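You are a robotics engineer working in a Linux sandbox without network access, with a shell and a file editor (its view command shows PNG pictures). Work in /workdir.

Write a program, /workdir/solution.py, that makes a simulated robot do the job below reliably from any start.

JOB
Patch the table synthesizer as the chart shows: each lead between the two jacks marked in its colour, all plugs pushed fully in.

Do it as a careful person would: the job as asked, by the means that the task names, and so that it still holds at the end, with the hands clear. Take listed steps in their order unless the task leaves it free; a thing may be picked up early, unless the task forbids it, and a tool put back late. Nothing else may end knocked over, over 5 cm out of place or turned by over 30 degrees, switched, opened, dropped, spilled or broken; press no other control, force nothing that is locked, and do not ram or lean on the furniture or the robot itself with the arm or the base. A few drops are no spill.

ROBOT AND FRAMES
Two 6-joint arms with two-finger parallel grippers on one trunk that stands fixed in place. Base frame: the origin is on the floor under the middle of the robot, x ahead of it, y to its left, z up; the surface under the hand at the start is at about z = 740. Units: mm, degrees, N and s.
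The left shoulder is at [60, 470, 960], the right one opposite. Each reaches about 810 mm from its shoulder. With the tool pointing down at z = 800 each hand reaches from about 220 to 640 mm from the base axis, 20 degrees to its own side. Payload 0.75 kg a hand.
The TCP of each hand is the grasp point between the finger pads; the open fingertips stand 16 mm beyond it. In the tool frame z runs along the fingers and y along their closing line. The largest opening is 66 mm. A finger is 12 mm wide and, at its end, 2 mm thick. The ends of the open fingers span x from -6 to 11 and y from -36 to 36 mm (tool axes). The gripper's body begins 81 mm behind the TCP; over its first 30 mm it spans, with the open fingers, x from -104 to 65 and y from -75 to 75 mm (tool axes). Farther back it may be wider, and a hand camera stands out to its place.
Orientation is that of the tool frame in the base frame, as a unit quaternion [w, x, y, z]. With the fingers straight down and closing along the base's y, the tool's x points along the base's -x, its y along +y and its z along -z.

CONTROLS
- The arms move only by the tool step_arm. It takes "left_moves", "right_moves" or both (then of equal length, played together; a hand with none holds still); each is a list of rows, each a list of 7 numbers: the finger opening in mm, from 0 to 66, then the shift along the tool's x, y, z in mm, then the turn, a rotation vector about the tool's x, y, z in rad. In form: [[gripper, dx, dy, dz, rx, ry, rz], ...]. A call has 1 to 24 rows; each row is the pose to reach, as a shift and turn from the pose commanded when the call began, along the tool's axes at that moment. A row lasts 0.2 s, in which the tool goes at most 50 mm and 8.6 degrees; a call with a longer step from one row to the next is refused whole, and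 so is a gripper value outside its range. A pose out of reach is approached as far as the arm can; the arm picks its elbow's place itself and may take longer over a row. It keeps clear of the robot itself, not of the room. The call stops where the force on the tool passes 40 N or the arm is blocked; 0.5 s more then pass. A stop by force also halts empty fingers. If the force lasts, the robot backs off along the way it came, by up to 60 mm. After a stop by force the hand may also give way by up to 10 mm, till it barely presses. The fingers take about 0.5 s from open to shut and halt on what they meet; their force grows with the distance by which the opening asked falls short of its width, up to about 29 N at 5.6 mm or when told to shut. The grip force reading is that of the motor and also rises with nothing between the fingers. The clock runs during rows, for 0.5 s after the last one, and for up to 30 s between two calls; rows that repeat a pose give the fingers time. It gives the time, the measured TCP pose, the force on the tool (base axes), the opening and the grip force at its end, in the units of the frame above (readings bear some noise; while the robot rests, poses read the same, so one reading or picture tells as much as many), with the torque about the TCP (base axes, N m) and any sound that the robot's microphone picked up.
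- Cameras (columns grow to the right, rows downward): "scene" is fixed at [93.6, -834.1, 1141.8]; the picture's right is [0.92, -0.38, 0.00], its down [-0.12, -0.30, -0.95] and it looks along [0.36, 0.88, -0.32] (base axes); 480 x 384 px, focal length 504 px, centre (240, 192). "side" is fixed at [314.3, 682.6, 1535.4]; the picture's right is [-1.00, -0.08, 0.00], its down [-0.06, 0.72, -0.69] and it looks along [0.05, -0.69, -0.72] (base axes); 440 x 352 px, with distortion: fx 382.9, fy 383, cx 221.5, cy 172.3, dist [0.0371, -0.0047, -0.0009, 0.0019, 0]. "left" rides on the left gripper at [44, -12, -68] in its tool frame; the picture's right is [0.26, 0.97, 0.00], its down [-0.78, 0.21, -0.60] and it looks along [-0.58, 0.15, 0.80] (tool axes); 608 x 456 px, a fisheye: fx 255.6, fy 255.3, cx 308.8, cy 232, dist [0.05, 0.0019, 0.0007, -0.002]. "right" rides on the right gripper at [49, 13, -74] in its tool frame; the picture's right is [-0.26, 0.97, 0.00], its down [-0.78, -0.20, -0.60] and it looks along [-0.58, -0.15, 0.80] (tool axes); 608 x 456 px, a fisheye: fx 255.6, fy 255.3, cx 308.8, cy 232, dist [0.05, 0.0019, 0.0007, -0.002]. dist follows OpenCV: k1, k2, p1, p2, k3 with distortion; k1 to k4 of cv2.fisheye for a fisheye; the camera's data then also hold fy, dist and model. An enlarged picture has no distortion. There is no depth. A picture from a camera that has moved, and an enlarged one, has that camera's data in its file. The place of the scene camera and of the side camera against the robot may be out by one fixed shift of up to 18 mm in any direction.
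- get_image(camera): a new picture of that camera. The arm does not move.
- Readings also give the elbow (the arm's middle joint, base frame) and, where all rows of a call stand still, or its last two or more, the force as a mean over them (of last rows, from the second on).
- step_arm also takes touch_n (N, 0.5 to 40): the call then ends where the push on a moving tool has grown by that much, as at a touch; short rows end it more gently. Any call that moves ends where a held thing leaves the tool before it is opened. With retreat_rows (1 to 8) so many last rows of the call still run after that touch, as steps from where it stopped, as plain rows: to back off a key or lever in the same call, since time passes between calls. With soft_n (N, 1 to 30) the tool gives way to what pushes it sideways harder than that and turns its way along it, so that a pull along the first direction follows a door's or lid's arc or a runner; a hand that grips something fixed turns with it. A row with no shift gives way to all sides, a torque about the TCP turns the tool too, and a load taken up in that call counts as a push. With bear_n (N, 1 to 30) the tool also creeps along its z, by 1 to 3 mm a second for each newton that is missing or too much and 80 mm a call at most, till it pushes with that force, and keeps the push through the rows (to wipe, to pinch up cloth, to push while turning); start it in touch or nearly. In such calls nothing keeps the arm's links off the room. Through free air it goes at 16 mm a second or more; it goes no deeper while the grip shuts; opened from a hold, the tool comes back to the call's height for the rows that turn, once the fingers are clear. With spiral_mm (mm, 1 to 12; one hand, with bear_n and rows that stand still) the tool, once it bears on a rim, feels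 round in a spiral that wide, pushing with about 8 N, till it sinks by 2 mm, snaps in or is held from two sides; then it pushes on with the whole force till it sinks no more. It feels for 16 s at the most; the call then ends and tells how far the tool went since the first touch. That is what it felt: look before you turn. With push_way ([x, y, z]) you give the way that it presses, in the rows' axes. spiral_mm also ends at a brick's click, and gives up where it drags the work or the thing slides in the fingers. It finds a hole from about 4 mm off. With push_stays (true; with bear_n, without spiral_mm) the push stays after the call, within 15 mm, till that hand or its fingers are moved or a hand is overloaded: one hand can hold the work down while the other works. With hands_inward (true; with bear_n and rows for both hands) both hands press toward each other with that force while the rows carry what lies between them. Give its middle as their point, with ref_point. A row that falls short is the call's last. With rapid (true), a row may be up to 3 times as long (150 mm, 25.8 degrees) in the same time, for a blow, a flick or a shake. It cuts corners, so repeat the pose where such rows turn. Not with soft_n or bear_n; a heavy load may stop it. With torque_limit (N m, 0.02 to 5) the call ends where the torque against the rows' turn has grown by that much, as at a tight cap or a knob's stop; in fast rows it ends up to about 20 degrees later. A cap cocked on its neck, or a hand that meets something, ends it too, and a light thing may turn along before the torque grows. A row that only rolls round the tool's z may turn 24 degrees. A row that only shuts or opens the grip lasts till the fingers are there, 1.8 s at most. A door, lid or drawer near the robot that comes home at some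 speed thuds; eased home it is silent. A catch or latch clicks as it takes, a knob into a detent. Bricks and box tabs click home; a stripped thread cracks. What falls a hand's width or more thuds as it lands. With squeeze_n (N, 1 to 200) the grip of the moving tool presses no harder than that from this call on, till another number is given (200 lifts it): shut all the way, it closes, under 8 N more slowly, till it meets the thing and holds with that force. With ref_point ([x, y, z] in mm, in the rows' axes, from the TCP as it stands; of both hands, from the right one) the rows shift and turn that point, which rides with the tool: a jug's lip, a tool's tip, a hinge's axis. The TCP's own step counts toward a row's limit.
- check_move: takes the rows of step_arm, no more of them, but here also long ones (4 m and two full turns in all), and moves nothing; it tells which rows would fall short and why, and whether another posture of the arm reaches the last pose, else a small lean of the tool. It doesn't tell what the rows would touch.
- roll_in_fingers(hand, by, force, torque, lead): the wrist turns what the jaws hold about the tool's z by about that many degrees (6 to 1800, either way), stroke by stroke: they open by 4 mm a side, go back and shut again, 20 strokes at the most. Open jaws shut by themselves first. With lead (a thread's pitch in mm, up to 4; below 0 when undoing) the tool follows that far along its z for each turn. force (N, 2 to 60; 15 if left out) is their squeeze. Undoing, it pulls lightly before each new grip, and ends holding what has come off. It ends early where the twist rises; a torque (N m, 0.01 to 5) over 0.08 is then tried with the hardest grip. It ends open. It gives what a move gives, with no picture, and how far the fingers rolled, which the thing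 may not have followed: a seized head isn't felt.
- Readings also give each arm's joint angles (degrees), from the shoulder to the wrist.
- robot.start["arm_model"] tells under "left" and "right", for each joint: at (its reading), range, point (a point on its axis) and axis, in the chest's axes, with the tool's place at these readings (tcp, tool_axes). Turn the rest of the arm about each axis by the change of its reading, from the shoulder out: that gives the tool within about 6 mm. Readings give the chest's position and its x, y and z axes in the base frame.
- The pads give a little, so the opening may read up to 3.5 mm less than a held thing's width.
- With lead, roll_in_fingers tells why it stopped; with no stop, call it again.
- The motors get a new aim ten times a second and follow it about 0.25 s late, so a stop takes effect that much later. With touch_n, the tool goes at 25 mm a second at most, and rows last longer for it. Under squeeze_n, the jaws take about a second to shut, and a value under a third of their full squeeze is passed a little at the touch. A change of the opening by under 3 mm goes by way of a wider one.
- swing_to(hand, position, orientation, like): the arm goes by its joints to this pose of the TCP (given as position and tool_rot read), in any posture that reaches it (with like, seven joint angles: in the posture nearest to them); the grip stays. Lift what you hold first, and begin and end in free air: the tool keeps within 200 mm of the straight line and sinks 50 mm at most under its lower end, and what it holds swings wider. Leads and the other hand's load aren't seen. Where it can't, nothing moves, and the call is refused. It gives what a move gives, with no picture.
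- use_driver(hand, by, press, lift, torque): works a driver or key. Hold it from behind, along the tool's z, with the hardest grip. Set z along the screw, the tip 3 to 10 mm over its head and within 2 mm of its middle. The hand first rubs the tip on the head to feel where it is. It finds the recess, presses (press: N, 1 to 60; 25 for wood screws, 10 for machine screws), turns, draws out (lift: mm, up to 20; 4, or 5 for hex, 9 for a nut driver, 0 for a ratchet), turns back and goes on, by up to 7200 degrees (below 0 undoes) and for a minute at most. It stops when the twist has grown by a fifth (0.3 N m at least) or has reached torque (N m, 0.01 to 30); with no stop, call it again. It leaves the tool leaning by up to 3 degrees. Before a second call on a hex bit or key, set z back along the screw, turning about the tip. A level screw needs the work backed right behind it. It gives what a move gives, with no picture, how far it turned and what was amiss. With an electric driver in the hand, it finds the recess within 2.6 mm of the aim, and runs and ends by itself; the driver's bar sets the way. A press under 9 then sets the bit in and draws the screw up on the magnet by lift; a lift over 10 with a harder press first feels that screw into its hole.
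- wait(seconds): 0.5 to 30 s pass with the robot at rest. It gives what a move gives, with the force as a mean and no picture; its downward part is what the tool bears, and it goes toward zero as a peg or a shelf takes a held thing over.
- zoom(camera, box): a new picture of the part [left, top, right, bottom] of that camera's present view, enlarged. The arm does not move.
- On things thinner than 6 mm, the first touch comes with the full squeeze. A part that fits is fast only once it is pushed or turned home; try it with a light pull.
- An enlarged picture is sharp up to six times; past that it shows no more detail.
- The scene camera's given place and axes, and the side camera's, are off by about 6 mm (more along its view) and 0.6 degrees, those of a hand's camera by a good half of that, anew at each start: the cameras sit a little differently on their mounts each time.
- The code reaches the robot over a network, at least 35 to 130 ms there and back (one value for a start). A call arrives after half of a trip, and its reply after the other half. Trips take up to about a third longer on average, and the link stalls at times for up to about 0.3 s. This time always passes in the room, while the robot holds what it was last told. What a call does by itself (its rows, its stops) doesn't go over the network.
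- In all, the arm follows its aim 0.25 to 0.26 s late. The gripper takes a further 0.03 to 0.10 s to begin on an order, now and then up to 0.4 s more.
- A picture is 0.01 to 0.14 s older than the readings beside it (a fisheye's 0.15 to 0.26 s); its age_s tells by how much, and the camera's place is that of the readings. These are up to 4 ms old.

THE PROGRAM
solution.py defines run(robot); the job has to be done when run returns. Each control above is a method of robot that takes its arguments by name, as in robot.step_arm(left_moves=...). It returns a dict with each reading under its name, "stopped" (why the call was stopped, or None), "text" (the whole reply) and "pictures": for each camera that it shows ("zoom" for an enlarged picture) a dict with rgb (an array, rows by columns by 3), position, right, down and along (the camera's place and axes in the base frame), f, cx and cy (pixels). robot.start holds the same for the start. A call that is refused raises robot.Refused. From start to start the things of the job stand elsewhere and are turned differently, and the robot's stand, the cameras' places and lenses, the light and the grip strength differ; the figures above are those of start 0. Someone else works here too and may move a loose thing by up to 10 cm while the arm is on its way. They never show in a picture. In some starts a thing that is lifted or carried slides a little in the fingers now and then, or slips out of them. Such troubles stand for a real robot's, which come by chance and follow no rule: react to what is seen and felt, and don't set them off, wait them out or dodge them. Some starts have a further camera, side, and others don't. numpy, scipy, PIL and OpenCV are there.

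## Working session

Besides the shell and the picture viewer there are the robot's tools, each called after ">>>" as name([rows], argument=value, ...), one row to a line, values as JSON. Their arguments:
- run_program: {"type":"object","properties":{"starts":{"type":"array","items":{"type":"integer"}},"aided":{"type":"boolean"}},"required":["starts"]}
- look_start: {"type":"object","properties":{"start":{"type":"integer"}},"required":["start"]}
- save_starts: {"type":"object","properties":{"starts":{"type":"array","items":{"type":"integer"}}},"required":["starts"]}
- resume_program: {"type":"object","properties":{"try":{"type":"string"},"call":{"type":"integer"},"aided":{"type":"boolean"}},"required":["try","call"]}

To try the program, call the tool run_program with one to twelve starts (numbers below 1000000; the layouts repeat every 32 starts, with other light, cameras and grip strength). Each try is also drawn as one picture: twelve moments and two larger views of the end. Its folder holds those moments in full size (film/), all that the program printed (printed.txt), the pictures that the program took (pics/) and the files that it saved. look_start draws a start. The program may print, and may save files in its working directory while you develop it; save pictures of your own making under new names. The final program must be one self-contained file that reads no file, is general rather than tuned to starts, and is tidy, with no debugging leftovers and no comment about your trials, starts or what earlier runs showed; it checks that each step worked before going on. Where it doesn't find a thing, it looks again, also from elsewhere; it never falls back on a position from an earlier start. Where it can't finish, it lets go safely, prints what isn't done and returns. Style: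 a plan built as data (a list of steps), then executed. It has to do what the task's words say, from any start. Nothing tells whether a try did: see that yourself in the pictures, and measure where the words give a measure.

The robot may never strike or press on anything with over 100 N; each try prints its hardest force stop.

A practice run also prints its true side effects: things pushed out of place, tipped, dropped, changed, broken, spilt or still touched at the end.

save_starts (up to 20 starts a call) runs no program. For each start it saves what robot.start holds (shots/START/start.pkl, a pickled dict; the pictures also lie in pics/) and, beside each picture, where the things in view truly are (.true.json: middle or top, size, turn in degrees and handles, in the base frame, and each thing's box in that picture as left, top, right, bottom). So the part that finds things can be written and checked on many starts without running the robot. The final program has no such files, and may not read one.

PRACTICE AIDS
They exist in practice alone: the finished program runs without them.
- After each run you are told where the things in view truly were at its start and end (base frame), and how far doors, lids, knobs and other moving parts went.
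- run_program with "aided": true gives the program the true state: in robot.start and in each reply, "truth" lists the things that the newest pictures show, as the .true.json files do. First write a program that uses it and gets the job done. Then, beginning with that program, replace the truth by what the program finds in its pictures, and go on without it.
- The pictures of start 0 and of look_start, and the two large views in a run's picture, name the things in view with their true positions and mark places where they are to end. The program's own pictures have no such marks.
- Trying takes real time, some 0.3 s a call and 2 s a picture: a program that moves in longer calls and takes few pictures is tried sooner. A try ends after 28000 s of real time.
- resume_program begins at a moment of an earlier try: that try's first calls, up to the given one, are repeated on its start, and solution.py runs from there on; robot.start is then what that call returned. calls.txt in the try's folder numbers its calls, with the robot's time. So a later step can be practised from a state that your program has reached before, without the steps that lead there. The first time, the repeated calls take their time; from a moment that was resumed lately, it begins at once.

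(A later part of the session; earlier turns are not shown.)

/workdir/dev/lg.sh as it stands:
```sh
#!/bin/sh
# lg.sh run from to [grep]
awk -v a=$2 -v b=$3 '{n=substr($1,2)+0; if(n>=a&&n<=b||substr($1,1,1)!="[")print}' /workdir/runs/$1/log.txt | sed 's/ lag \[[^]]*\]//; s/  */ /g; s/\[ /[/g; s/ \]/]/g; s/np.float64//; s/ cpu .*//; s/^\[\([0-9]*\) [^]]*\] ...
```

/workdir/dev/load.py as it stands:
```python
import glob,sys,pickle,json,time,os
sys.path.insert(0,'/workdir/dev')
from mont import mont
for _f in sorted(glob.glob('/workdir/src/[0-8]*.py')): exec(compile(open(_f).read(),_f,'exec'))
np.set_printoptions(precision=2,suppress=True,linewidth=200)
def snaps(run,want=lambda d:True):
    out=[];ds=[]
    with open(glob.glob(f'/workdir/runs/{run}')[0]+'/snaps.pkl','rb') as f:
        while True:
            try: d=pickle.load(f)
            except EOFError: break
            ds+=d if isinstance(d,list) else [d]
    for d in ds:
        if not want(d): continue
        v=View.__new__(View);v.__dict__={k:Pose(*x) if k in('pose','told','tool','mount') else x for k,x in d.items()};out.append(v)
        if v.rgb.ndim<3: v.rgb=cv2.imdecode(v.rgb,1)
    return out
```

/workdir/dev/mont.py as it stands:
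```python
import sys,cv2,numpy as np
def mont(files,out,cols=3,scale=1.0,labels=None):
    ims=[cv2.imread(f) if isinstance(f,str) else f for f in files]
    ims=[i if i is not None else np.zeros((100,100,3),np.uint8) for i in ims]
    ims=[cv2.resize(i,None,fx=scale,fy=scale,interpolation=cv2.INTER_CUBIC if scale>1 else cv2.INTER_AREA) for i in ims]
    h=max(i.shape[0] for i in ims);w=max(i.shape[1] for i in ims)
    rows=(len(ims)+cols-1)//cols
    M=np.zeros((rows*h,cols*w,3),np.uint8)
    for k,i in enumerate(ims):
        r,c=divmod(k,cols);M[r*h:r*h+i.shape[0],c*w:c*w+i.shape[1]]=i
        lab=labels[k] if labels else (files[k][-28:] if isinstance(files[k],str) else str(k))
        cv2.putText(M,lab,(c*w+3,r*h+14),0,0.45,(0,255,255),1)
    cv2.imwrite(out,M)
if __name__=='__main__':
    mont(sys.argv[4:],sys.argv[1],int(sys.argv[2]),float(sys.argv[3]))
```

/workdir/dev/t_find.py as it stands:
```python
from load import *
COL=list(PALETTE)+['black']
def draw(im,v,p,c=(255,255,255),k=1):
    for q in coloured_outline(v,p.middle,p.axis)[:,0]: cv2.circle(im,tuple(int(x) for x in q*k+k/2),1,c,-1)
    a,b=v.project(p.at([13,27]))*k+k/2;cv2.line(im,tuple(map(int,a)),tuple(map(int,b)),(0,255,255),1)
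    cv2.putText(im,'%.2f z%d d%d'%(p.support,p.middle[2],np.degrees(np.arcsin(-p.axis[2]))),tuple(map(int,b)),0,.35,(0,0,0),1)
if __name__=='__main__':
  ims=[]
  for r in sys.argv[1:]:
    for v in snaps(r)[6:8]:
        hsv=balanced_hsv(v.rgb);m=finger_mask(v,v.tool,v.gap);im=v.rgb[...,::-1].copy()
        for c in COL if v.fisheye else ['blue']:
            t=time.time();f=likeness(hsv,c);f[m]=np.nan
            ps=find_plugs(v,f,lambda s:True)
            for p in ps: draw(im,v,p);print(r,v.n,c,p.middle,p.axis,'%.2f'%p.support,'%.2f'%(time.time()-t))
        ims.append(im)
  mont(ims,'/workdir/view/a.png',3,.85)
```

```bash
cd /workdir/dev; cat show.py wat.py st_seat.py; python3 st_seat.py 020 | cut -c1-170
```

```text
# show.py run n1 n2 ... : pictures with overlays
from load import *
from t_find import draw
def render(v):
    im=np.ascontiguousarray(v.rgb[...,::-1])
    for J in JACKS:
        q=v.project(J+np.array([6.3*heading(a) for a in range(0,360,45)]+[[0,0,0]]))
        if not v.fisheye:
            for u in q: cv2.circle(im,tuple(int(round(x)) for x in u),1,(0,255,0),-1)
        else: cv2.circle(im,tuple(int(round(x)) for x in q[-1]),1,(0,255,0),-1)
    if v.by=='held_plug':
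        p=find_held_plug(v,v.mount,held_at(42),14);w=copy.copy(v);w.pose=v.mount
        for q in fine_outline(w,p.middle,p.axis)[:,0]: cv2.circle(im,tuple(int(round(x)) for x in q),1,(255,255,0),-1)
        t=v.tool(p.at(PIN));cv2.drawMarker(im,tuple(int(x) for x in v.project(t*[1,1,0])),(255,0,255),0,8)
        cv2.putText(im,'tip %s th%.0f s%.2f'%(t.round(1),slant_of(p),p.support),(5,40),0,.6,(0,255,255),2)
    if v.by in('plugs_near','close_up') and v.tag:
        f=colour_fields(v,finger_mask(v,v.tool,v.gap),[v.tag])[v.tag]
        for p in find_plugs(v,f,lambda s:True): draw(im,v,p)
    return im
if __name__=='__main__':
    ims=[];labs=[];run=None
    for a in sys.argv[1:]:
        if 'start' in a: run=a;continue
        lo,hi=(list(map(int,a.split('-')))*2)[:2] if '-' in a else (int(a),)*2
        for v in snaps(run,lambda d:lo<=d['n']<=hi): ims.append(render(v));labs.append('%s %d %s %s'%(run[4:],v.n,v.by,v.tag))
    c=2 if len(ims)<=4 else 3 if len(ims)<=9 else 4
    mont(ims,'/workdir/view/a.png',c,{2:1,3:.75,4:.6}[c],labs)
# wat.py run [n...] : debug scene zooms (last one if no n)
import sys,glob,json,numpy as np
from mont import mont
fs=[];args=sys.argv[1:]
def scene(run):
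    out=[]
    for f in sorted(glob.glob(f'/workdir/runs/{run}/pics/*zoom*.json'),key=lambda f:int(f.split('/')[-1].split('_')[0])):
        p=json.load(open(f))['position']
        if np.linalg.norm(np.subtract(p,json.load(open(f'/workdir/runs/{run}/pics/000_scene.json'))['position']))<5: out.append(f[:-4]+'png')
    return out
for i,a in enumerate(args):
    if 'start' in a:
        S=scene(a)
        if i+1==len(args) or 'start' in args[i+1]: fs.append(S[-1])
    elif a=='all': fs+=S
    else: fs.append(S[int(a)])
c=2 if len(fs)<=4 else 3 if len(fs)<=9 else 4
mont(fs,'/workdir/view/a.png',c,{2:1.4,3:1,4:.85}[c])
import re,sys,glob,numpy as np
from load import JACKS,about_z
for run in sorted(sum([glob.glob(f'/workdir/runs/{a}*') for a in sys.argv[1:]],[])):
    out=[];cur=None;panel=[450,0,795,0]
    for l in open(run+'/log.txt'):
        m=re.search(r'panel \[\s*(\S+)\s+(\S+)\s+(\S+?)\s*\] (\S+)',l)
        if m: panel=[float(x) for x in m.groups()]
        m=re.search(r'^\[(\d+).*>> seat \[(.), .*th(-?\d+).*\), (\d+)',l)
        if m:
            p=about_z(np.radians(panel[3]))@JACKS[int(m[4])]+panel[:3];r=np.hypot(p[0]-60,p[1]-(470 if m[2]=='l' else -470))
            cur=[f'{m[4]}{m[2]} r{r:.0f} th{m[3]}',''];out.append(cur);k=0
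        if cur:
            m=re.search(r"'pace': 3, 'push': array\(\[.*,\s*(-\d+)",l)
            if m: k=-int(m[1])
            m=re.search(r'<< ease_in .*\), (-?\d+), .*-> (.)',l)
            if m: cur[1]+=m[2]+(f'{k} f{m[1]}' if m[2]=='T' else '')
            if '<< seat' in l: cur[1]+=f' s{k}';cur=None
            elif 'SETBACK' in l: cur[1]+=' X';cur=None
    print(run[-11:],' | '.join(' '.join(c) for c in out))
020_start70 8r r705 th40 T2 f18 s10 | 0l r578 th42 T3 f-6 s10 | 1l r553 th40 T2 f-6 s10 | 12l r692 th40 T3 f-12 s10 | 5l r590 th37 T2 f-18 s10 | 3l r504 th45 T3 f-6 s10 |
020_start75 8r r703 th45 T2 f12 s10 | 0l r573 th45 T2 f-12 s10 | 1l r549 th43 T2 f-12 s10 | 12l r699 th37 T2 f-30 s10 | 5l r593 th38 T2 f-18 s10 | 3l r509 th50 T3 f0 s10 
020_start88 8r r603 th40 T2 f12 s10 | 0r r694 th39 T2 f30 s10 | 1l r490 th39 T2 f-12 s10 | 12l r640 th42 T2 f-6 s10 | 5l r531 th35 T2 f-18 s10 | 3l r448 th44 T2 f-6 s10 |
020_start98 5l r551 th39 T2 f-18 s10 | 3l r467 th35 T2 f-18 s10 | 11l r558 th40 T2 f-18 s10 | 16l r704 th44 T2 f-30 s10 | 20r r561 th39 T2 f0 s10 | 19r r518 th42 T2 f12 s
```

```bash
cd /workdir/dev; python3 st_seat.py 020 ; python3 show.py 020_start98 517-520 020_start75 576 584; W=200 sh lg.sh 020_start98 682 690 | sed 's/strain 0.0//; s/array//' | head -14; W=200 sh lg.sh 020_start88 166 178 | sed 's/strain 0.0//; s/array//'
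```

```text
020_start70 8r r705 th40 T2 f18 s10 | 0l r578 th42 T3 f-6 s10 | 1l r553 th40 T2 f-6 s10 | 12l r692 th40 T3 f-12 s10 | 5l r590 th37 T2 f-18 s10 | 3l r504 th45 T3 f-6 s10 | 9r r682 th39 T2 f12 s10 | 6r r700 th39 T2 f24 s10 | 11l r588 th40 T3 f-18 s10 | 16r r634 th35 T3 f24 s10 | 17r r609 th40 T3 f12 s10 | 7r r681 th47 T2 f12 s16 | 20r r604 th38 T2 f6 s10 | 19r r558 th49 T7 f6 s10 | 21r r577 th40 T2 f6 s10 | 15r r597 th41 T2 f12 s16 | 16r r629 th42 FFFT7 f90T3 f90 X | 16r r629 th45 T5 f84 X | 16r r629 th38 FT7 f-6 s23 | 11r r636 th26 T2 f12 s10
020_start75 8r r703 th45 T2 f12 s10 | 0l r573 th45 T2 f-12 s10 | 1l r549 th43 T2 f-12 s10 | 12l r699 th37 T2 f-30 s10 | 5l r593 th38 T2 f-18 s10 | 3l r509 th50 T3 f0 s10 | 9r r679 th41 T2 f12 s10 | 6r r692 th39 T3 f18 s10 | 11l r599 th40 T2 f-18 s10 | 16r r643 th42 T2 f6 s10 | 17r r615 th41 T2 f6 s10 | 7r r669 th42 T2 f12 s10 | 20r r617 th39 T2 f60 s10 | 19r r561 th45 T2 f66 s10 | 21r r588 th40 T2 f0 s10 | 15r r593 th42 T5 f12 s10 | 16r r638 th36 T2 f-6T2 f-6 X | 16r r638 th41 F X | 16r r638 th40 T5 f-6FFFFF X
020_start88 8r r603 th40 T2 f12 s10 | 0r r694 th39 T2 f30 s10 | 1l r490 th39 T2 f-12 s10 | 12l r640 th42 T2 f-6 s10 | 5l r531 th35 T2 f-18 s10 | 3l r448 th44 T2 f-6 s10 | 9r r584 th41 T2 f12 s10 | 6r r614 th47 T2 f12 s10 | 11l r541 th39 T5 f-18 s10 | 16l r687 th41 T5 f-24 s10 | 17r r498 th42 T2 f12 s10 | 7r r598 th45 T2 f12 s10 | 20r r482 th35 T2 f6 s10 | 20r r483 th43 T2 f0 s10 | 19r r455 th40 T2 f12 s10 | 21r r458 th41 T3 f6 s10 | 15r r501 th36 T3 f12 s10
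020_start98 5l r551 th39 T2 f-18 s10 | 3l r467 th35 T2 f-18 s10 | 11l r558 th40 T2 f-18 s10 | 16l r704 th44 T2 f-30 s10 | 20r r561 th39 T2 f0 s10 | 19r r518 th42 T2 f12 s10 | 21r r534 th43 T3 f6 s10 | 15r r557 th49 T2 f12 s10 | 8r r665 th40 T3 f24 s10 | 0l r533 th40 T2 f6 s10 | 1l r510 th42 T2 f-6T3 f-6 s10 | 12l r658 th38 T5 f-24T3 f-24 X | 12l r659 th39 T2 f-24T2 f-24 X | 12l r659 th38 T2 f-24T2 f-24 s17 | 9r r643 th42 T5 f-6 s16 | 6r r664 th39 T2 f6 s10 | 17r r567 th40 T3 f6 s10 | 7r r645 th45 T5 f12 s10
682 l move [51.7 -29.7 12.7] err [0.3 0.1 3.] [0.2 -0.3 -0.2] F [-2.5, 2.9, 19.1] gap 10.6 33.2  {'pace': 3, 'push': ([0, 0, -16])}
683 l move [51.6 -29.7 11.7] err [0.3 0.2 2.1] [0.1 -0.3 -0.3] F [-5.1, 6.2, 18.5] gap 10.6 32.9  {'pace': 3, 'push': ([3, -3, -17])}
684 TEXT heard: snap | stops so far: 2
684 l move [51.6 -29.3 11.4] err [0.3 0.6 1.8] [-0.1 -0.1 0.2] F [-0.5, 0.3, 18.6] gap 10.8 33.1  {'pace': 3, 'push': ([-3, 3, -17])}
685 l move [51.7 -29.3 11.4] err [0.2 -0. -0.] [-0.1 0.3 -0.] F [-0.3, -1.6, -0.9] gap 10.8 33.2  {'push': ([0., 0., 0.])}
686 l move [52.5 -28.9 11.9] err [0. 0. 0.] [0. 0. 0.] F [1.6, -2.3, 1.0] gap 20.7 0.0  {'opening': 21}
687 l move [1. -7.1 113.3] err [-1.7 -0.8 -0.1] [-0.3 -0.1 -0.4] F [0.1, -0.3, -1.3] gap 20.7 0.0  {'pace': 25}
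687 << seat [l, Plug([5.2 0.3 8.] [0.62 0.01 0.79] th38 s0.67), 12, yellow] -> None
687 << plug_in [yellow] -> None
688 >> plug_in [green]
688 >> search [green]
689 l move [-74. 454.1 182.2] err [-2.9 -1.3 -1.6] [-0.7 0.3 0.2] F [3.1, -0.5, -0.2] gap 20.7 0.1  {'rest': 1}
690 r move [-95.6 -210.2 144.5] err [-2.7 -0.7 -4.9] [-0.5 0.2 -0.4] F [-2.9, -3.3, -0.2] gap 66.0 0.2  {'rest': 1, 'opening': 66}
166 << held_plug [l, Plug([5.7 0. 7.9] [0.64 0. 0.77] th40 s0.00)] -> Plug([8.8 0.1 14.1] [0.66 0.01 0.75] th42 s0.63)
166 >> seat [l, Plug([8.8 0.1 14.1] [0.66 0.01 0.75] th42 s0.63), 12, yellow]
168 l move [30.1 -26. 63.5] err [-2.2 0.4 -1.7] [0.2 -0.2 -0.3] F [0.5, 1.5, 1.2] gap 10.4 23.8  {'rest': 1, 'pace': 32}
169 l bearings True [-0.3 -0.4 0.6] [-0.12 -0.05 -0.08] (0.5, 1.5) panel [383.8 -23.1 794.1] 0.26
170 l move [51.2 -26.5 41.2] err [0.9 1.6 0.] [0.6 -0.3 0.3] F [-3.3, 7.6, -0.1] gap 10.4 24.4  {'pace': 15, 'rest': 1}
171 l bearings True [-0.1 0.4 -0.8] [-0.03 -0.01 -0.18] (0.5, 1.5) panel [383.9 -23.3 794.] 0.32
172 << held_plug [l, Plug([8.8 0.1 14.1] [0.66 0.01 0.75] th42 s0.63)] -> Plug([9.1 0. 14.1] [0.66 0.01 0.75] th41 s0.59)
173 l move [51.8 -28.5 37.8] err [1.2 -0.3 1.4] [-0.1 -0.2 0.1] F [0.4, -2.7, 0.6] gap 10.4 24.8  {'pace': 3}
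174 l move [50.2 -28.8 30.4] err [-0.4 -0.6 -2.] [0.3 -0.1 -0.2] F [1.1, -3.1, 4.4] gap 10.4 24.0  {'pace': 3, 'push': ([-0., -0., -2.])}
174 << ease_in [l, Plug([9.1 0. 14.1] [0.66 0.01 0.75] th41 s0.59), -6, [48. -28. 0.]] -> True
175 TEXT heard: snap
175 l move [49.9 -28.9 20.2] err [-0.8 -0.7 0.8] [0.4 -0.7 -0.4] F [0.6, -5.5, 15.6] gap 10.4 24.2  {'pace': 3, 'push': ([0, 0, -10])}
176 l move [49.9 -28.6 20.5] err [-0. 0.3 0.3] [0. 0. -0.1] F [-1.1, 3.0, 2.0] gap 10.4 23.9  {'push': ([0., 0., 0.])}
177 l move [49.5 -28.7 20.4] err [0. 0. 0.] [0. 0. 0.] F [0.0, 1.2, -1.0] gap 21.4 0.0  {'opening': 21}
178 l move [-10.4 -21.4 119.] err [-0.4 0.1 1.5] [-0. -0.1 -0.1] F [0.1, 1.3, -2.0] gap 21.4 0.0  {'pace': 25}
178 << seat [l, Plug([8.8 0.1 14.1] [0.66 0.01 0.75] th42 s0.63), 12, yellow] -> None
178 << plug_in [yellow] -> None
```

View /workdir/view/a.png

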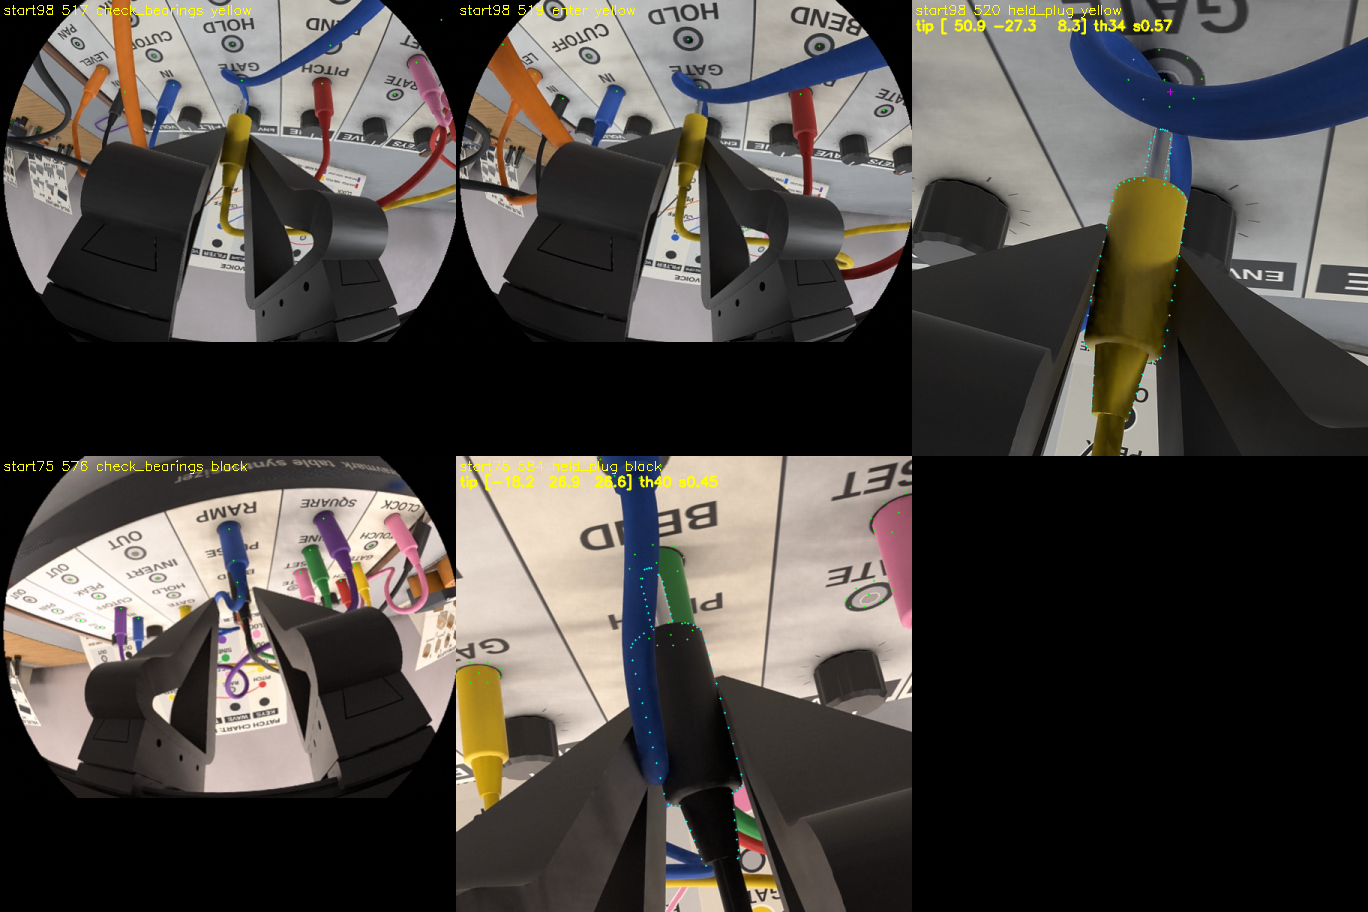

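```bash
cd /workdir/dev; W=170 sh lg.sh 020_start75 852 866 | sed 's/strain 0.0//; s/array//'; W=170 sh lg.sh 020_start75 913 932 | sed 's/strain 0.0//; s/array//';  W=170 sh lg.sh 020_start75 995 1010 | sed 's/strain 0.0//; s/array//'; python3 show.py 020_start75 853-856 918-919 1000-1001 1009-1010 020_start70 827-828 1050-1051 1060-1066
```

```text
852 r bearings True [0. -0.1 -0.] [-0.04 -0.01 -0.05] (0.5, 1.5) panel [507. -0.3 796.5] 8.52
852 << search [blue] -> None
852 >> pull_out [r, 16]
853 r move [30.7 -78.4 39.9] err [1. 3.7 0.6] [-0.4 -0.1 -0.1] F [-5.9, -3.7, 2.0] gap 20.5 0.1  {'rest': 1, 'opening': 21}
854 r bearings True [-0.2 0.1 0.2] [-0.01 0.01 0.06] (0.5, 1.5) panel [507.2 -0.3 796.5] 8.5
855 TEXT stops so far: 2, the hardest at 40 N | stopped in row 5 (right hand): the force on the tool passed its limit at 40 N (the readings are from after the stop); the 
855 r move [45. -74.8 29.1] err [-7. 9.5 16.7] [0.4 0.1 -0.1] F [-5.3, -2.9, 5.6] gap 20.3 2.9  {'pace': 8, 'push': ([0., 0., 0.])}
856 r move [48.5 -83.7 15.6] err [-3.6 0.6 3.2] [0.5 -0.4 0.4] F [-1.8, 1.8, 2.4] gap 21.3 0.7  {'pace': 8, 'push': ([2., -2., -2.])}
857 r move [48.8 -84.1 15.3] err [0. 0. 0.] [0. 0. 0.] F [-4.5, -1.6, 4.3] gap 10.6 33.1  {'opening': 0, 'squeeze_n': 200}
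858 r move [47.8 -84.5 15.8] err [-1. -0.6 -5.5] [0.7 -0.1 0.3] F [10.5, 7.8, -12.6] gap 10.4 32.5  {'pace': 3, 'push': ([0., 0., 2.]), 'squeeze_n': 200}
859 r move [47.8 -84.5 16.3] err [-1.1 -0.5 -5.6] [0.5 -0.3 0.5] F [8.6, 3.9, -10.9] gap 10.3 33.4  {'pace': 3, 'push': ([0., 0., 6.]), 'squeeze_n': 200}
860 r move [47.8 -84.3 17.9] err [-1.1 -0.2 -4.4] [0.6 -0.2 0.2] F [2.3, 1.3, -11.2] gap 10.3 33.7  {'pace': 3, 'push': ([0., 0., 10.]), 'squeeze_n': 200}
861 r move [48.3 -84.1 19.9] err [-0.5 -0. -4.] [0.4 -0.2 0.2] F [0.8, 1.1, -9.7] gap 10.3 33.5  {'pace': 3, 'push': ([0., 0., 14.]), 'squeeze_n': 200}
862 r move [48.2 -84. 20.7] err [-0.6 0.1 -5.2] [0.4 -0.2 0.2] F [1.9, 3.9, -10.0] gap 10.3 33.4  {'pace': 3, 'push': ([0., 0., 14.]), 'squeeze_n': 200}
863 r move [48.6 -83.7 23.1] err [-0.2 0.4 -3.5] [0.2 -0. 0.4] F [-0.9, 0.7, -10.9] gap 10.3 33.1  {'pace': 3, 'push': ([0., 0., 18.]), 'squeeze_n': 200}
864 r move [48.4 -84. 23.5] err [-0.4 0.1 -5.7] [0.1 -0. 0.3] F [1.4, 1.9, -10.6] gap 10.3 33.0  {'pace': 3, 'push': ([0., 0., 18.]), 'squeeze_n': 200}
865 TEXT stops so far: 3, the hardest at 40 N | stopped in row 3 (right hand): the arm was blocked; the commanded pose is now the measured one
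865 r move [48.6 -83.9 24.4] err [-0.2 0.2 -5.1] [0.2 -0.2 0.2] F [-1.6, -2.4, -0.8] gap 10.3 33.5  {'pace': 3, 'push': ([0., 0., 22.]), 'squeeze_n': 200}
865 SETBACK patch blue - the plug is stuck
866 >> recover [blue]
913 << held_plug [r, Plug([6.1 -0.3 17.2] [0.58 -0.02 0.81] th36 s0.56)] -> Plug([6. -0.3 17.6] [0.58 -0. 0.81] th36 s0.61)
913 >> seat [r, Plug([6. -0.3 17.6] [0.58 -0. 0.81] th36 s0.61), 16, blue]
914 r move [30.2 -80.9 67.7] err [1.4 0.8 1.5] [-0.3 -0.6 -0.1] F [1.5, 1.4, 1.5] gap 10.6 32.4  {'rest': 1, 'pace': 32}
915 r bearings True [0.2 -0.1 0.6] [0. -0.02 -0.03] (0.5, 1.5) panel [504.8 -1.3 796.5] 7.73
916 r move [47.2 -80. 45.2] err [0.5 3.5 3.1] [0. -0.2 0.2] F [-5.3, -4.2, 2.2] gap 10.6 33.2  {'pace': 15, 'rest': 1}
917 r bearings True [0. 0.3 -0.1] [-0.01 0.01 0.1] (0.5, 1.5) panel [504.9 -1.4 796.5] 7.68
918 << held_plug [r, Plug([6. -0.3 17.6] [0.58 -0. 0.81] th36 s0.61)] -> Plug([6. -0.3 17.9] [0.59 -0.01 0.81] th36 s0.39)
919 r move [46.7 -81.9 41.1] err [0.3 1.8 3.8] [-0.1 -0. 0.2] F [3.9, 6.5, 0.5] gap 10.6 32.7  {'pace': 3}
920 r move [46. -84. 32.6] err [-0.4 -0.3 -0.7] [-0.2 -0. 0.1] F [0.4, 2.1, 4.5] gap 10.6 32.7  {'pace': 3, 'push': ([-0., -0., -2.])}
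921 r move [46.4 -83.7 31.7] err [-0. 0. 0.1] [-0.2 -0. 0.1] F [-5.6, -5.6, 4.7] gap 10.6 32.7  {'pace': 3, 'push': ([0.5 , 0.68, -2.74])}
921 << ease_in [r, Plug([6. -0.3 17.9] [0.59 -0.01 0.81] th36 s0.39), -6, [48. -84. 0.]] -> True
922 r move [46.3 -84.1 26.2] err [-0.2 -0.3 5.9] [-0.4 -0.6 0.2] F [-4.1, -0.3, 17.3] gap 10.6 32.9  {'pace': 3, 'push': ([0, 0, -10])}
923 r move [46.4 -83.9 25.4] err [-0.1 -0.2 5.1] [-0.4 -0.6 0.7] F [-4.8, -1.8, 18.9] gap 10.6 32.4  {'pace': 3, 'push': ([0, 0, -16])}
924 r move [46.7 -83.9 25.2] err [0.2 -0.2 4.9] [-0.4 -0.5 0.6] F [-5.7, -4.0, 20.4] gap 10.6 32.9  {'pace': 3, 'push': ([3, 3, -17])}
925 r move [46.6 -84.2 25.] err [0.2 -0.5 4.7] [-0.2 -0.5 -0.] F [-1.2, 2.3, 20.8] gap 10.6 33.0  {'pace': 3, 'push': ([-3, -3, -17])}
926 r move [46.7 -84. 23.9] err [0.3 -0.3 3.6] [-0.3 -0.5 0.2] F [-0.7, 3.2, 24.0] gap 10.6 33.3  {'pace': 3, 'push': ([0, 0, -23])}
927 r move [46.6 -84.3 28.6] err [-0.2 -0.3 -1.3] [-0. 0.2 -0.3] F [-3.0, -0.7, -4.2] gap 10.6 32.8  {'pace': 3, 'push': ([0., 0., 2.]), 'squeeze_n': 200}
928 r move [47.1 -83.6 36.2] err [0.3 0.3 1.6] [0.2 -0. -0.2] F [-0.5, 0.0, -3.1] gap 10.6 33.0  {'pace': 3, 'push': ([0., 0., 2.]), 'squeeze_n': 200}
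929 r move [48.1 -82.9 45.7] err [1.3 1.1 3.5] [0.2 -0.1 -0.1] F [-0.1, 0.6, -2.7] gap 10.6 32.8  {'pace': 3, 'push': ([0., 0., 2.]), 'squeeze_n': 200}
930 r move [47.1 -83.8 62.5] err [0.4 0.2 -1.4] [0.2 -0.1 -0.2] F [0.3, 0.0, -2.7] gap 10.6 32.1  {'pace': 15}
930 << draw_up [r] -> None
931 r move [29.7 -83.4 63.8] err [1. -1.6 -2.3] [-0.3 0. -0.1] F [0.5, 0.9, 2.8] gap 10.6 33.1  {'rest': 1, 'pace': 32}
932 r bearings True [-0. -0.1 -0.3] [-0.01 0.01 0.05] (0.5, 1.5) panel [504.9 -1.4 796.5] 7.65
995 << held_plug [r, Plug([5.8 -0.3 7.6] [0.66 -0.01 0.75] th41 s0.67)] -> Plug([5.7 -0.3 7.7] [0.66 -0.01 0.75] th41 s0.67)
995 >> seat [r, Plug([5.7 -0.3 7.7] [0.66 -0.01 0.75] th41 s0.67), 16, blue]
996 r move [37.5 -83.1 56.8] err [3.2 -0.7 -1.5] [-0.6 -0.1 -0.4] F [1.5, 1.0, 1.2] gap 10.3 33.4  {'rest': 1, 'pace': 32}
997 r bearings True [0.6 0.7 0.5] [0.04 -0.04 -0.06] (0.5, 1.5) panel [504.5 -1.8 796.5] 7.73
998 r move [52.8 -82.9 36.2] err [0.6 1.2 1.9] [0.1 -0.1 -0.] F [-5.9, -4.9, 3.3] gap 10.3 33.0  {'pace': 15, 'rest': 1}
999 r bearings True [-0.2 -0.4 -0.1] [-0.04 0.02 0.07] (0.5, 1.5) panel [504.7 -1.6 796.5] 7.69
1000 << held_plug [r, Plug([5.7 -0.3 7.7] [0.66 -0.01 0.75] th41 s0.67)] -> Plug([5.4 -0.4 7.9] [0.68 -0.01 0.74] th43 s0.49)
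1001 r move [53. -84.7 31.] err [1.1 -0.6 1.6] [0.1 -0.3 -0.2] F [-1.2, -1.0, 2.9] gap 10.3 33.2  {'pace': 3}
1002 r move [52.2 -85.2 26.4] err [0.2 -1.1 0.9] [-0.4 -0.4 0.3] F [-0.7, 0.0, 4.7] gap 10.3 32.6  {'pace': 3, 'push': ([-0., -0., -2.])}
1003 r move [52.3 -84.8 25.8] err [0.4 -0.7 0.5] [-0.4 -0.1 0.2] F [-5.3, -6.5, 4.8] gap 10.3 32.9  {'pace': 3, 'push': ([-0.74, 1.97, -2.74])}
1004 r move [52. -84.5 25.5] err [0.1 -0.4 0.7] [-0.2 -0. 0.] F [-3.2, -5.2, 5.2] gap 10.3 32.9  {'pace': 3, 'push': ([-0.7 , 1.45, -3.75])}
1005 r move [51.8 -84.1 24.5] err [-0.1 -0. -0.1] [-0.1 -0.2 -0.] F [1.8, 1.1, 7.1] gap 10.3 32.7  {'pace': 3, 'push': ([-0.23, 0.76, -5.14])}
1006 r move [51.9 -83.8 24.1] err [0. 0.3 0.6] [-0.1 -0.2 0.1] F [-3.1, -2.6, 8.9] gap 10.3 32.9  {'pace': 3, 'push': ([0.02, 0.12, -7.05])}
1006 << ease_in [r, Plug([5.4 -0.4 7.9] [0.68 -0.01 0.74] th43 s0.49), -6, [48. -84. 0.]] -> False
1007 r move [52.2 -83.9 40.3] err [0.2 -0.2 1.2] [0.2 -0.2 0.1] F [0.3, 0.0, -1.7] gap 10.3 32.8  {'pace': 15, 'push': ([0., 0., 0.])}
1008 r move [51.3 -85.1 35.5] err [-0.6 -1.1 1.1] [0.2 0. 0.1] F [-5.8, -4.7, 2.7] gap 10.3 33.0  {'pace': 15, 'rest': 1}
1009 r bearings True [-0.1 -0.1 -0.2] [-0.02 0.01 0.06] (0.5, 1.5) panel [504.8 -1.5 796.5] 7.66
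1010 << held_plug [r, Plug([5.4 -0.4 7.9] [0.68 -0.01 0.74] th43 s0.49)] -> Plug([5.8 -0.3 8.5] [0.83 0.01 0.56] th56 s0.36)
1010 SETBACK patch blue - the plug lies askew in the fingers
```

View /workdir/view/a.png

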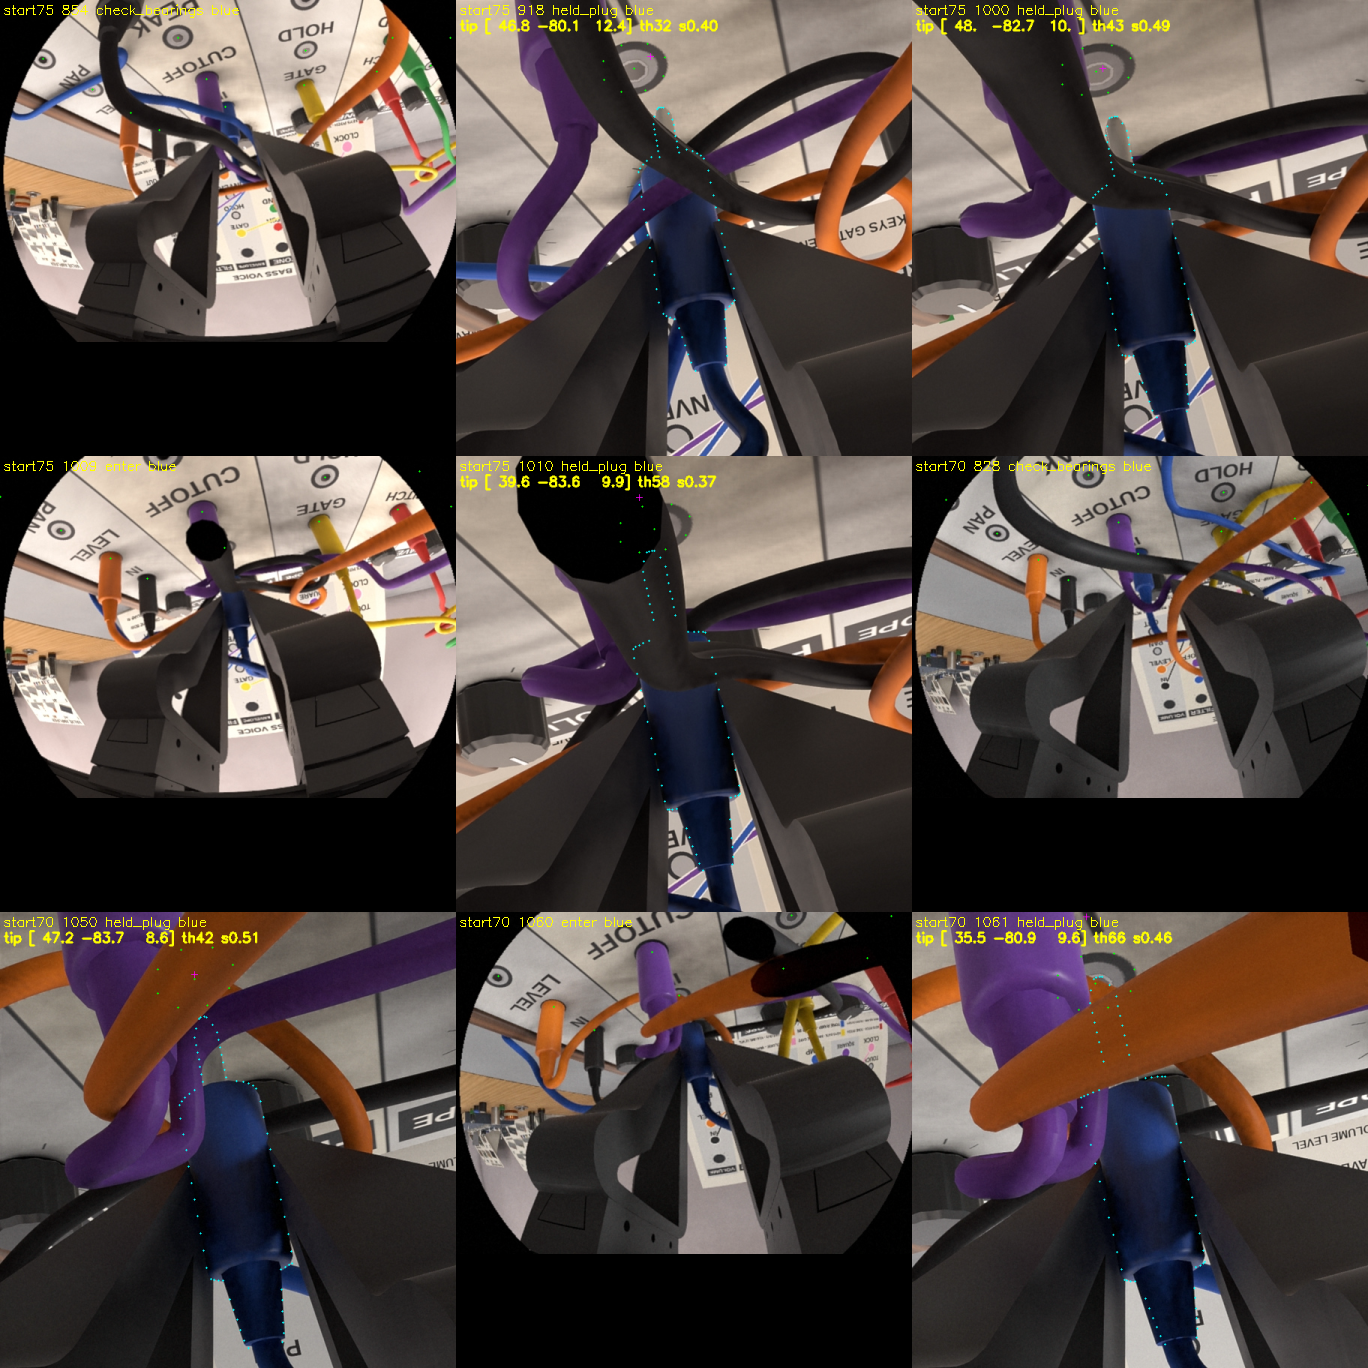

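```bash
cd /workdir; for r in runs/0[12]*; do if grep -q "<< order" $r/log.txt 2>/dev/null; then echo -n "$r "; grep -B1 "<< order" $r/log.txt | head -2 | sed 's/.*} \({(.*\|set()\)/\1/; s/.*<< order.*-> //; s/ cpu.*//' | tr -d "'" | tr '\n' ' ' | cut -c1-250; echo; fi; done; cat src/30_plug.py | sed -n 1,30p; grep -n "def " src/30_plug.py src/32_held.py; sed -n '/def standing_in/,/^def /p' src/30_plug.py; cat src/32_held.py; cat src/25_gripper.py
```

```text
runs/018_start38 {(orange, red)} [red, yellow, pink, green, blue, purple, black, orange] 

runs/018_start45 {(black, pink)} [red, yellow, pink, green, blue, purple, black, orange] 

runs/018_start56 set() [red, yellow, pink, green, blue, purple, black, orange] 

runs/018_start66 {(red, orange)} [pink, blue, black, orange, red, yellow, green, purple] 

runs/020_start70 set() [red, yellow, pink, green, blue, purple, black, orange] 

runs/020_start75 {(blue, yellow)} [red, yellow, pink, green, blue, purple, black, orange] 

runs/020_start88 set() [red, yellow, pink, green, blue, purple, black, orange] 

runs/020_start98 {(red, orange)} [pink, blue, black, orange, red, yellow, green, purple] 

# ---------------------------------------------------------------- the plugs

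# For each colour: the range of its hue in degrees, and the saturations at which it begins and is full.
PALETTE = {"red": (-8, 9, 0.15, 0.5), "orange": (16, 34, 0.35, 0.62), "yellow": (43, 75, 0.1, 0.4),
           "green": (105, 160, 0.12, 0.42), "blue": (200, 238, 0.2, 0.52), "purple": (255, 295, 0.1, 0.38),
           "pink": (305, 345, 0.05, 0.2)}
COLOURS = [*PALETTE, "black"]
BODY, RADIUS, PIN, TAIL = 13.0, 6.0, 27.0, 23.0  # from the body's middle to its ends, side, tip and tail


def balanced_hsv(rgb):
    """Hue, saturation and value after the picture's greys have been made neutral."""
    some = rgb[::4, ::4].reshape(-1, 3).astype(np.float32) + 1
    greys = some[(some.max(1) > 70) & (some.max(1) < 250) & (some.min(1) > 0.7 * some.max(1))]
    cast = np.median(greys / greys.mean(1, keepdims=True), 0) if len(greys) > 300 else 1
    cast = 1 + (cast - 1) * np.clip((250.0 - rgb.max(2, keepdims=True)) / 40, 0, 1)  # glare has no cast
    return cv2.cvtColor(cv2.GaussianBlur(np.float32(rgb / cast / 255), (0, 0), 0.7), cv2.COLOR_RGB2HSV)


def colour_fields(view, hidden, colours=COLOURS, darkness=0.4):
    """For each colour, how much each pixel looks like a lead of it, from 0 to 1. NaN is unseen.

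    A black lead is taken to be darker than its backdrop by at least the part `darkness`.
    """
    def square(pixels):
        return np.ones((int(pixels) // 2 * 2 + 3,) * 2)

    hue, saturation, value = np.moveaxis(balanced_hsv(view.rgb), -1, 0)
    chroma, scale, fields = saturation * value, view.focal[0] / (view.pose.p[2] - TABLE), {}
    for colour in colours:
src/30_plug.py:11:def balanced_hsv(rgb):
src/30_plug.py:20:def colour_fields(view, hidden, colours=COLOURS, darkness=0.4):
src/30_plug.py:25:    def square(pixels):
src/30_plug.py:51:def crossings(fields):
src/30_plug.py:64:def turned_outline(view, middle, axis, sides, rims):
src/30_plug.py:85:def coloured_outline(view, middle, axis):
src/30_plug.py:91:def fine_outline(view, middle, axis):
src/30_plug.py:103:    def __init__(self, middle, axis, support=0.0):
src/30_plug.py:106:    def at(self, along):
src/30_plug.py:110:def standing_in(view, field, jack, heights):
src/30_plug.py:116:def height_of(middles, axes):
src/30_plug.py:123:def unrest(middles, axes):
src/30_plug.py:128:def plug_of(values):
src/30_plug.py:134:def spot_plugs(view, field, plausible):
src/30_plug.py:159:def find_plugs(view, field, plausible):
src/30_plug.py:161:    def outline(values):
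src/32_held.py:1:def sharpness(view, pairs, tolerance):
src/32_held.py:9:def plug_by_edges(view, field, guesses):
src/32_held.py:11:    def score(values, tolerance):
src/32_held.py:22:def slant_of(held):
src/32_held.py:26:def find_held_plug(view, mount, expected, doubt):
src/32_held.py:35:    def unpack(values):
src/32_held.py:41:    def score(guesses, tolerance):
def standing_in(view, field, jack, heights):
    """How well the field shows a plug standing in this jack, for each of these heights above home."""
    middles = JACKS[jack] + np.outer(heights + BODY, UP)
    return contrast(np.nan_to_num(field), coloured_outline(view, middles, 0 * middles - UP), 0.5)


def height_of(middles, axes):
def sharpness(view, pairs, tolerance):
    """How clearly the picture has an edge within so many mm of each outline, from 0 to 1."""
    points, outward = pairs[..., 0, :], (pairs[..., 1, :] - pairs[..., 0, :]) * tolerance
    image = cv2.GaussianBlur(np.sqrt(np.float32(view.rgb) / 255), (0, 0), 0.7 * np.median(norm(outward[0])))
    change = norm(sample(image, points + outward) - sample(image, points - outward))
    return np.mean(change / (change + 0.1), -1)


def plug_by_edges(view, field, guesses):
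    """The loose plug, near one of these, that suits the picture's edges best; None unless the field fills it."""
    def score(values, tolerance):
        return sharpness(view, fine_outline(view, *plug_of(values)), tolerance) - unrest(*plug_of(values))

    means = [[*plug.middle, np.arctan2(plug.axis[1], plug.axis[0]), -np.arcsin(plug.axis[2])] for plug in guesses]
    starts = np.concatenate([scatter(mean, np.array([3, 3, 5, 0.15, 0.3]), 2000) for mean in means])
    values, support = evolve(score, starts, np.geomspace(1.2, 0.15, 13), 600)
    plug = Plug(*plug_of(values), support)
    inside = sample(field, view.project(plug.at(np.linspace(-10, 10, 60)) + scatter(np.zeros(3), 2.5, 60)))
    return plug if np.nan_to_num(inside, nan=0.5).mean() > 0.5 else None


def slant_of(held):
    return np.degrees(np.arctan2(held.axis[0], held.axis[2]))


def find_held_plug(view, mount, expected, doubt):
    """The plug between the fingers, in tool axes, if it lies within about `doubt` degrees of the one expected."""
    view = copy.copy(view)
    view.pose = mount
    slant = np.radians(slant_of(expected))
    off, _, along = (expected.middle - HINGE) @ about_y(slant)
    mean = np.array([along, off, 0, slant, 0])
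    spread = np.array([min(0.3 * doubt, 5), min(0.2 * doubt, 2), 0.4, np.radians(doubt), 0.02])

    def unpack(values):
        along, off, aside, angle, wobble = np.moveaxis(values, -1, 0)
        sin, cos = np.sin(angle), np.cos(angle)
        middle = HINGE + np.stack([along * sin + off * cos, aside, along * cos - off * sin], -1)
        return middle, np.stack([sin, wobble, cos], -1)

    def score(guesses, tolerance):
        oddness = norm((guesses - mean) / spread) ** 2
        return sharpness(view, fine_outline(view, *unpack(guesses)), tolerance) - 0.002 * oddness

    values, support = evolve(score, scatter(mean, spread, 3000), np.geomspace(0.6, 0.1, 11), 500)
    return Plug(*unpack(values), support)


# ---------------------------------------------------------------- the gripper's shape (tool axes)

GRIP = np.array([3.0, 0.0, 11.0])  # where the axis of a held plug passes between the pads
HINGE = np.array([8.3, 0.0, 11.0])  # the point about which a lightly held plug turns when its tail is pushed up
# The edges of a fingertip that the hand's camera sees; y counts from the pad outward.
FINGER_EDGES = np.array([[[12.8, 14.6, -9], [8.3, 2, 16]], [[8, 0, 16], [-1.55, 0, 16]],
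                         [[-1.55, 0, 16], [-10.8, 2.5, -9]]])
# A finger as tapered blocks, each given by its two end faces: z, the range of x, the range of y.
FINGER = [[(16, -1.55, 8.2, 0, 2), (-35, -20.5, 18, 5.1, 27.5)],
          [(-35, -21, 24, 5.1, 30), (-72, -31, 30, 6, 34)]]
# The rest of the hand as balls (x, y, z, radius): its rail, its bracket and its wrist.
HOUSING = np.array([(x, y, -91, 10) for x in (-22, 0, 22) for y in range(-68, 69, 17)]
                   + [(x, y, -100, 14) for x in (-50, -75, -98) for y in (-18, 18)] + [(0, 0, -150, 50), (0, 0, -220, 55)])


def corners(block):
    return np.array([(x, y, face[0]) for face in block for x in face[1:3] for y in face[3:]], float)


def finger_mask(view, tool, gap, sides=(1, -1)):
    """The pixels that the fingers cover."""
    mask = np.zeros(view.rgb.shape[:2], np.uint8)
    for side in sides:
        for block in FINGER:
            points = tool((corners(block) + [0, gap / 2, 0]) * [1, side, 1])
            pixels = view.project(np.linspace(points[:, None], points[None], 5).reshape(-1, 3))
            cv2.fillConvexPoly(mask, cv2.convexHull(np.int32(pixels)), 1)
    return cv2.dilate(mask, np.ones((3, 3)), iterations=int(view.focal[0] / 120)) > 0


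def hand_balls(gap, mount):
    """The whole hand as balls (x, y, z, radius); those of the fingers are mere points."""
    faces = np.r_[np.linspace(*FINGER[0], 8), np.linspace(*FINGER[1], 4)[1:]]
    fingers = [(x, side * (y + gap / 2), face[0], 0) for face in faces for x in np.linspace(*face[1:3], 3)
               for y in face[3:] for side in (1, -1)]
    return np.r_[fingers, HOUSING, [(*mount([0, 0, -7]), 16)]]
```

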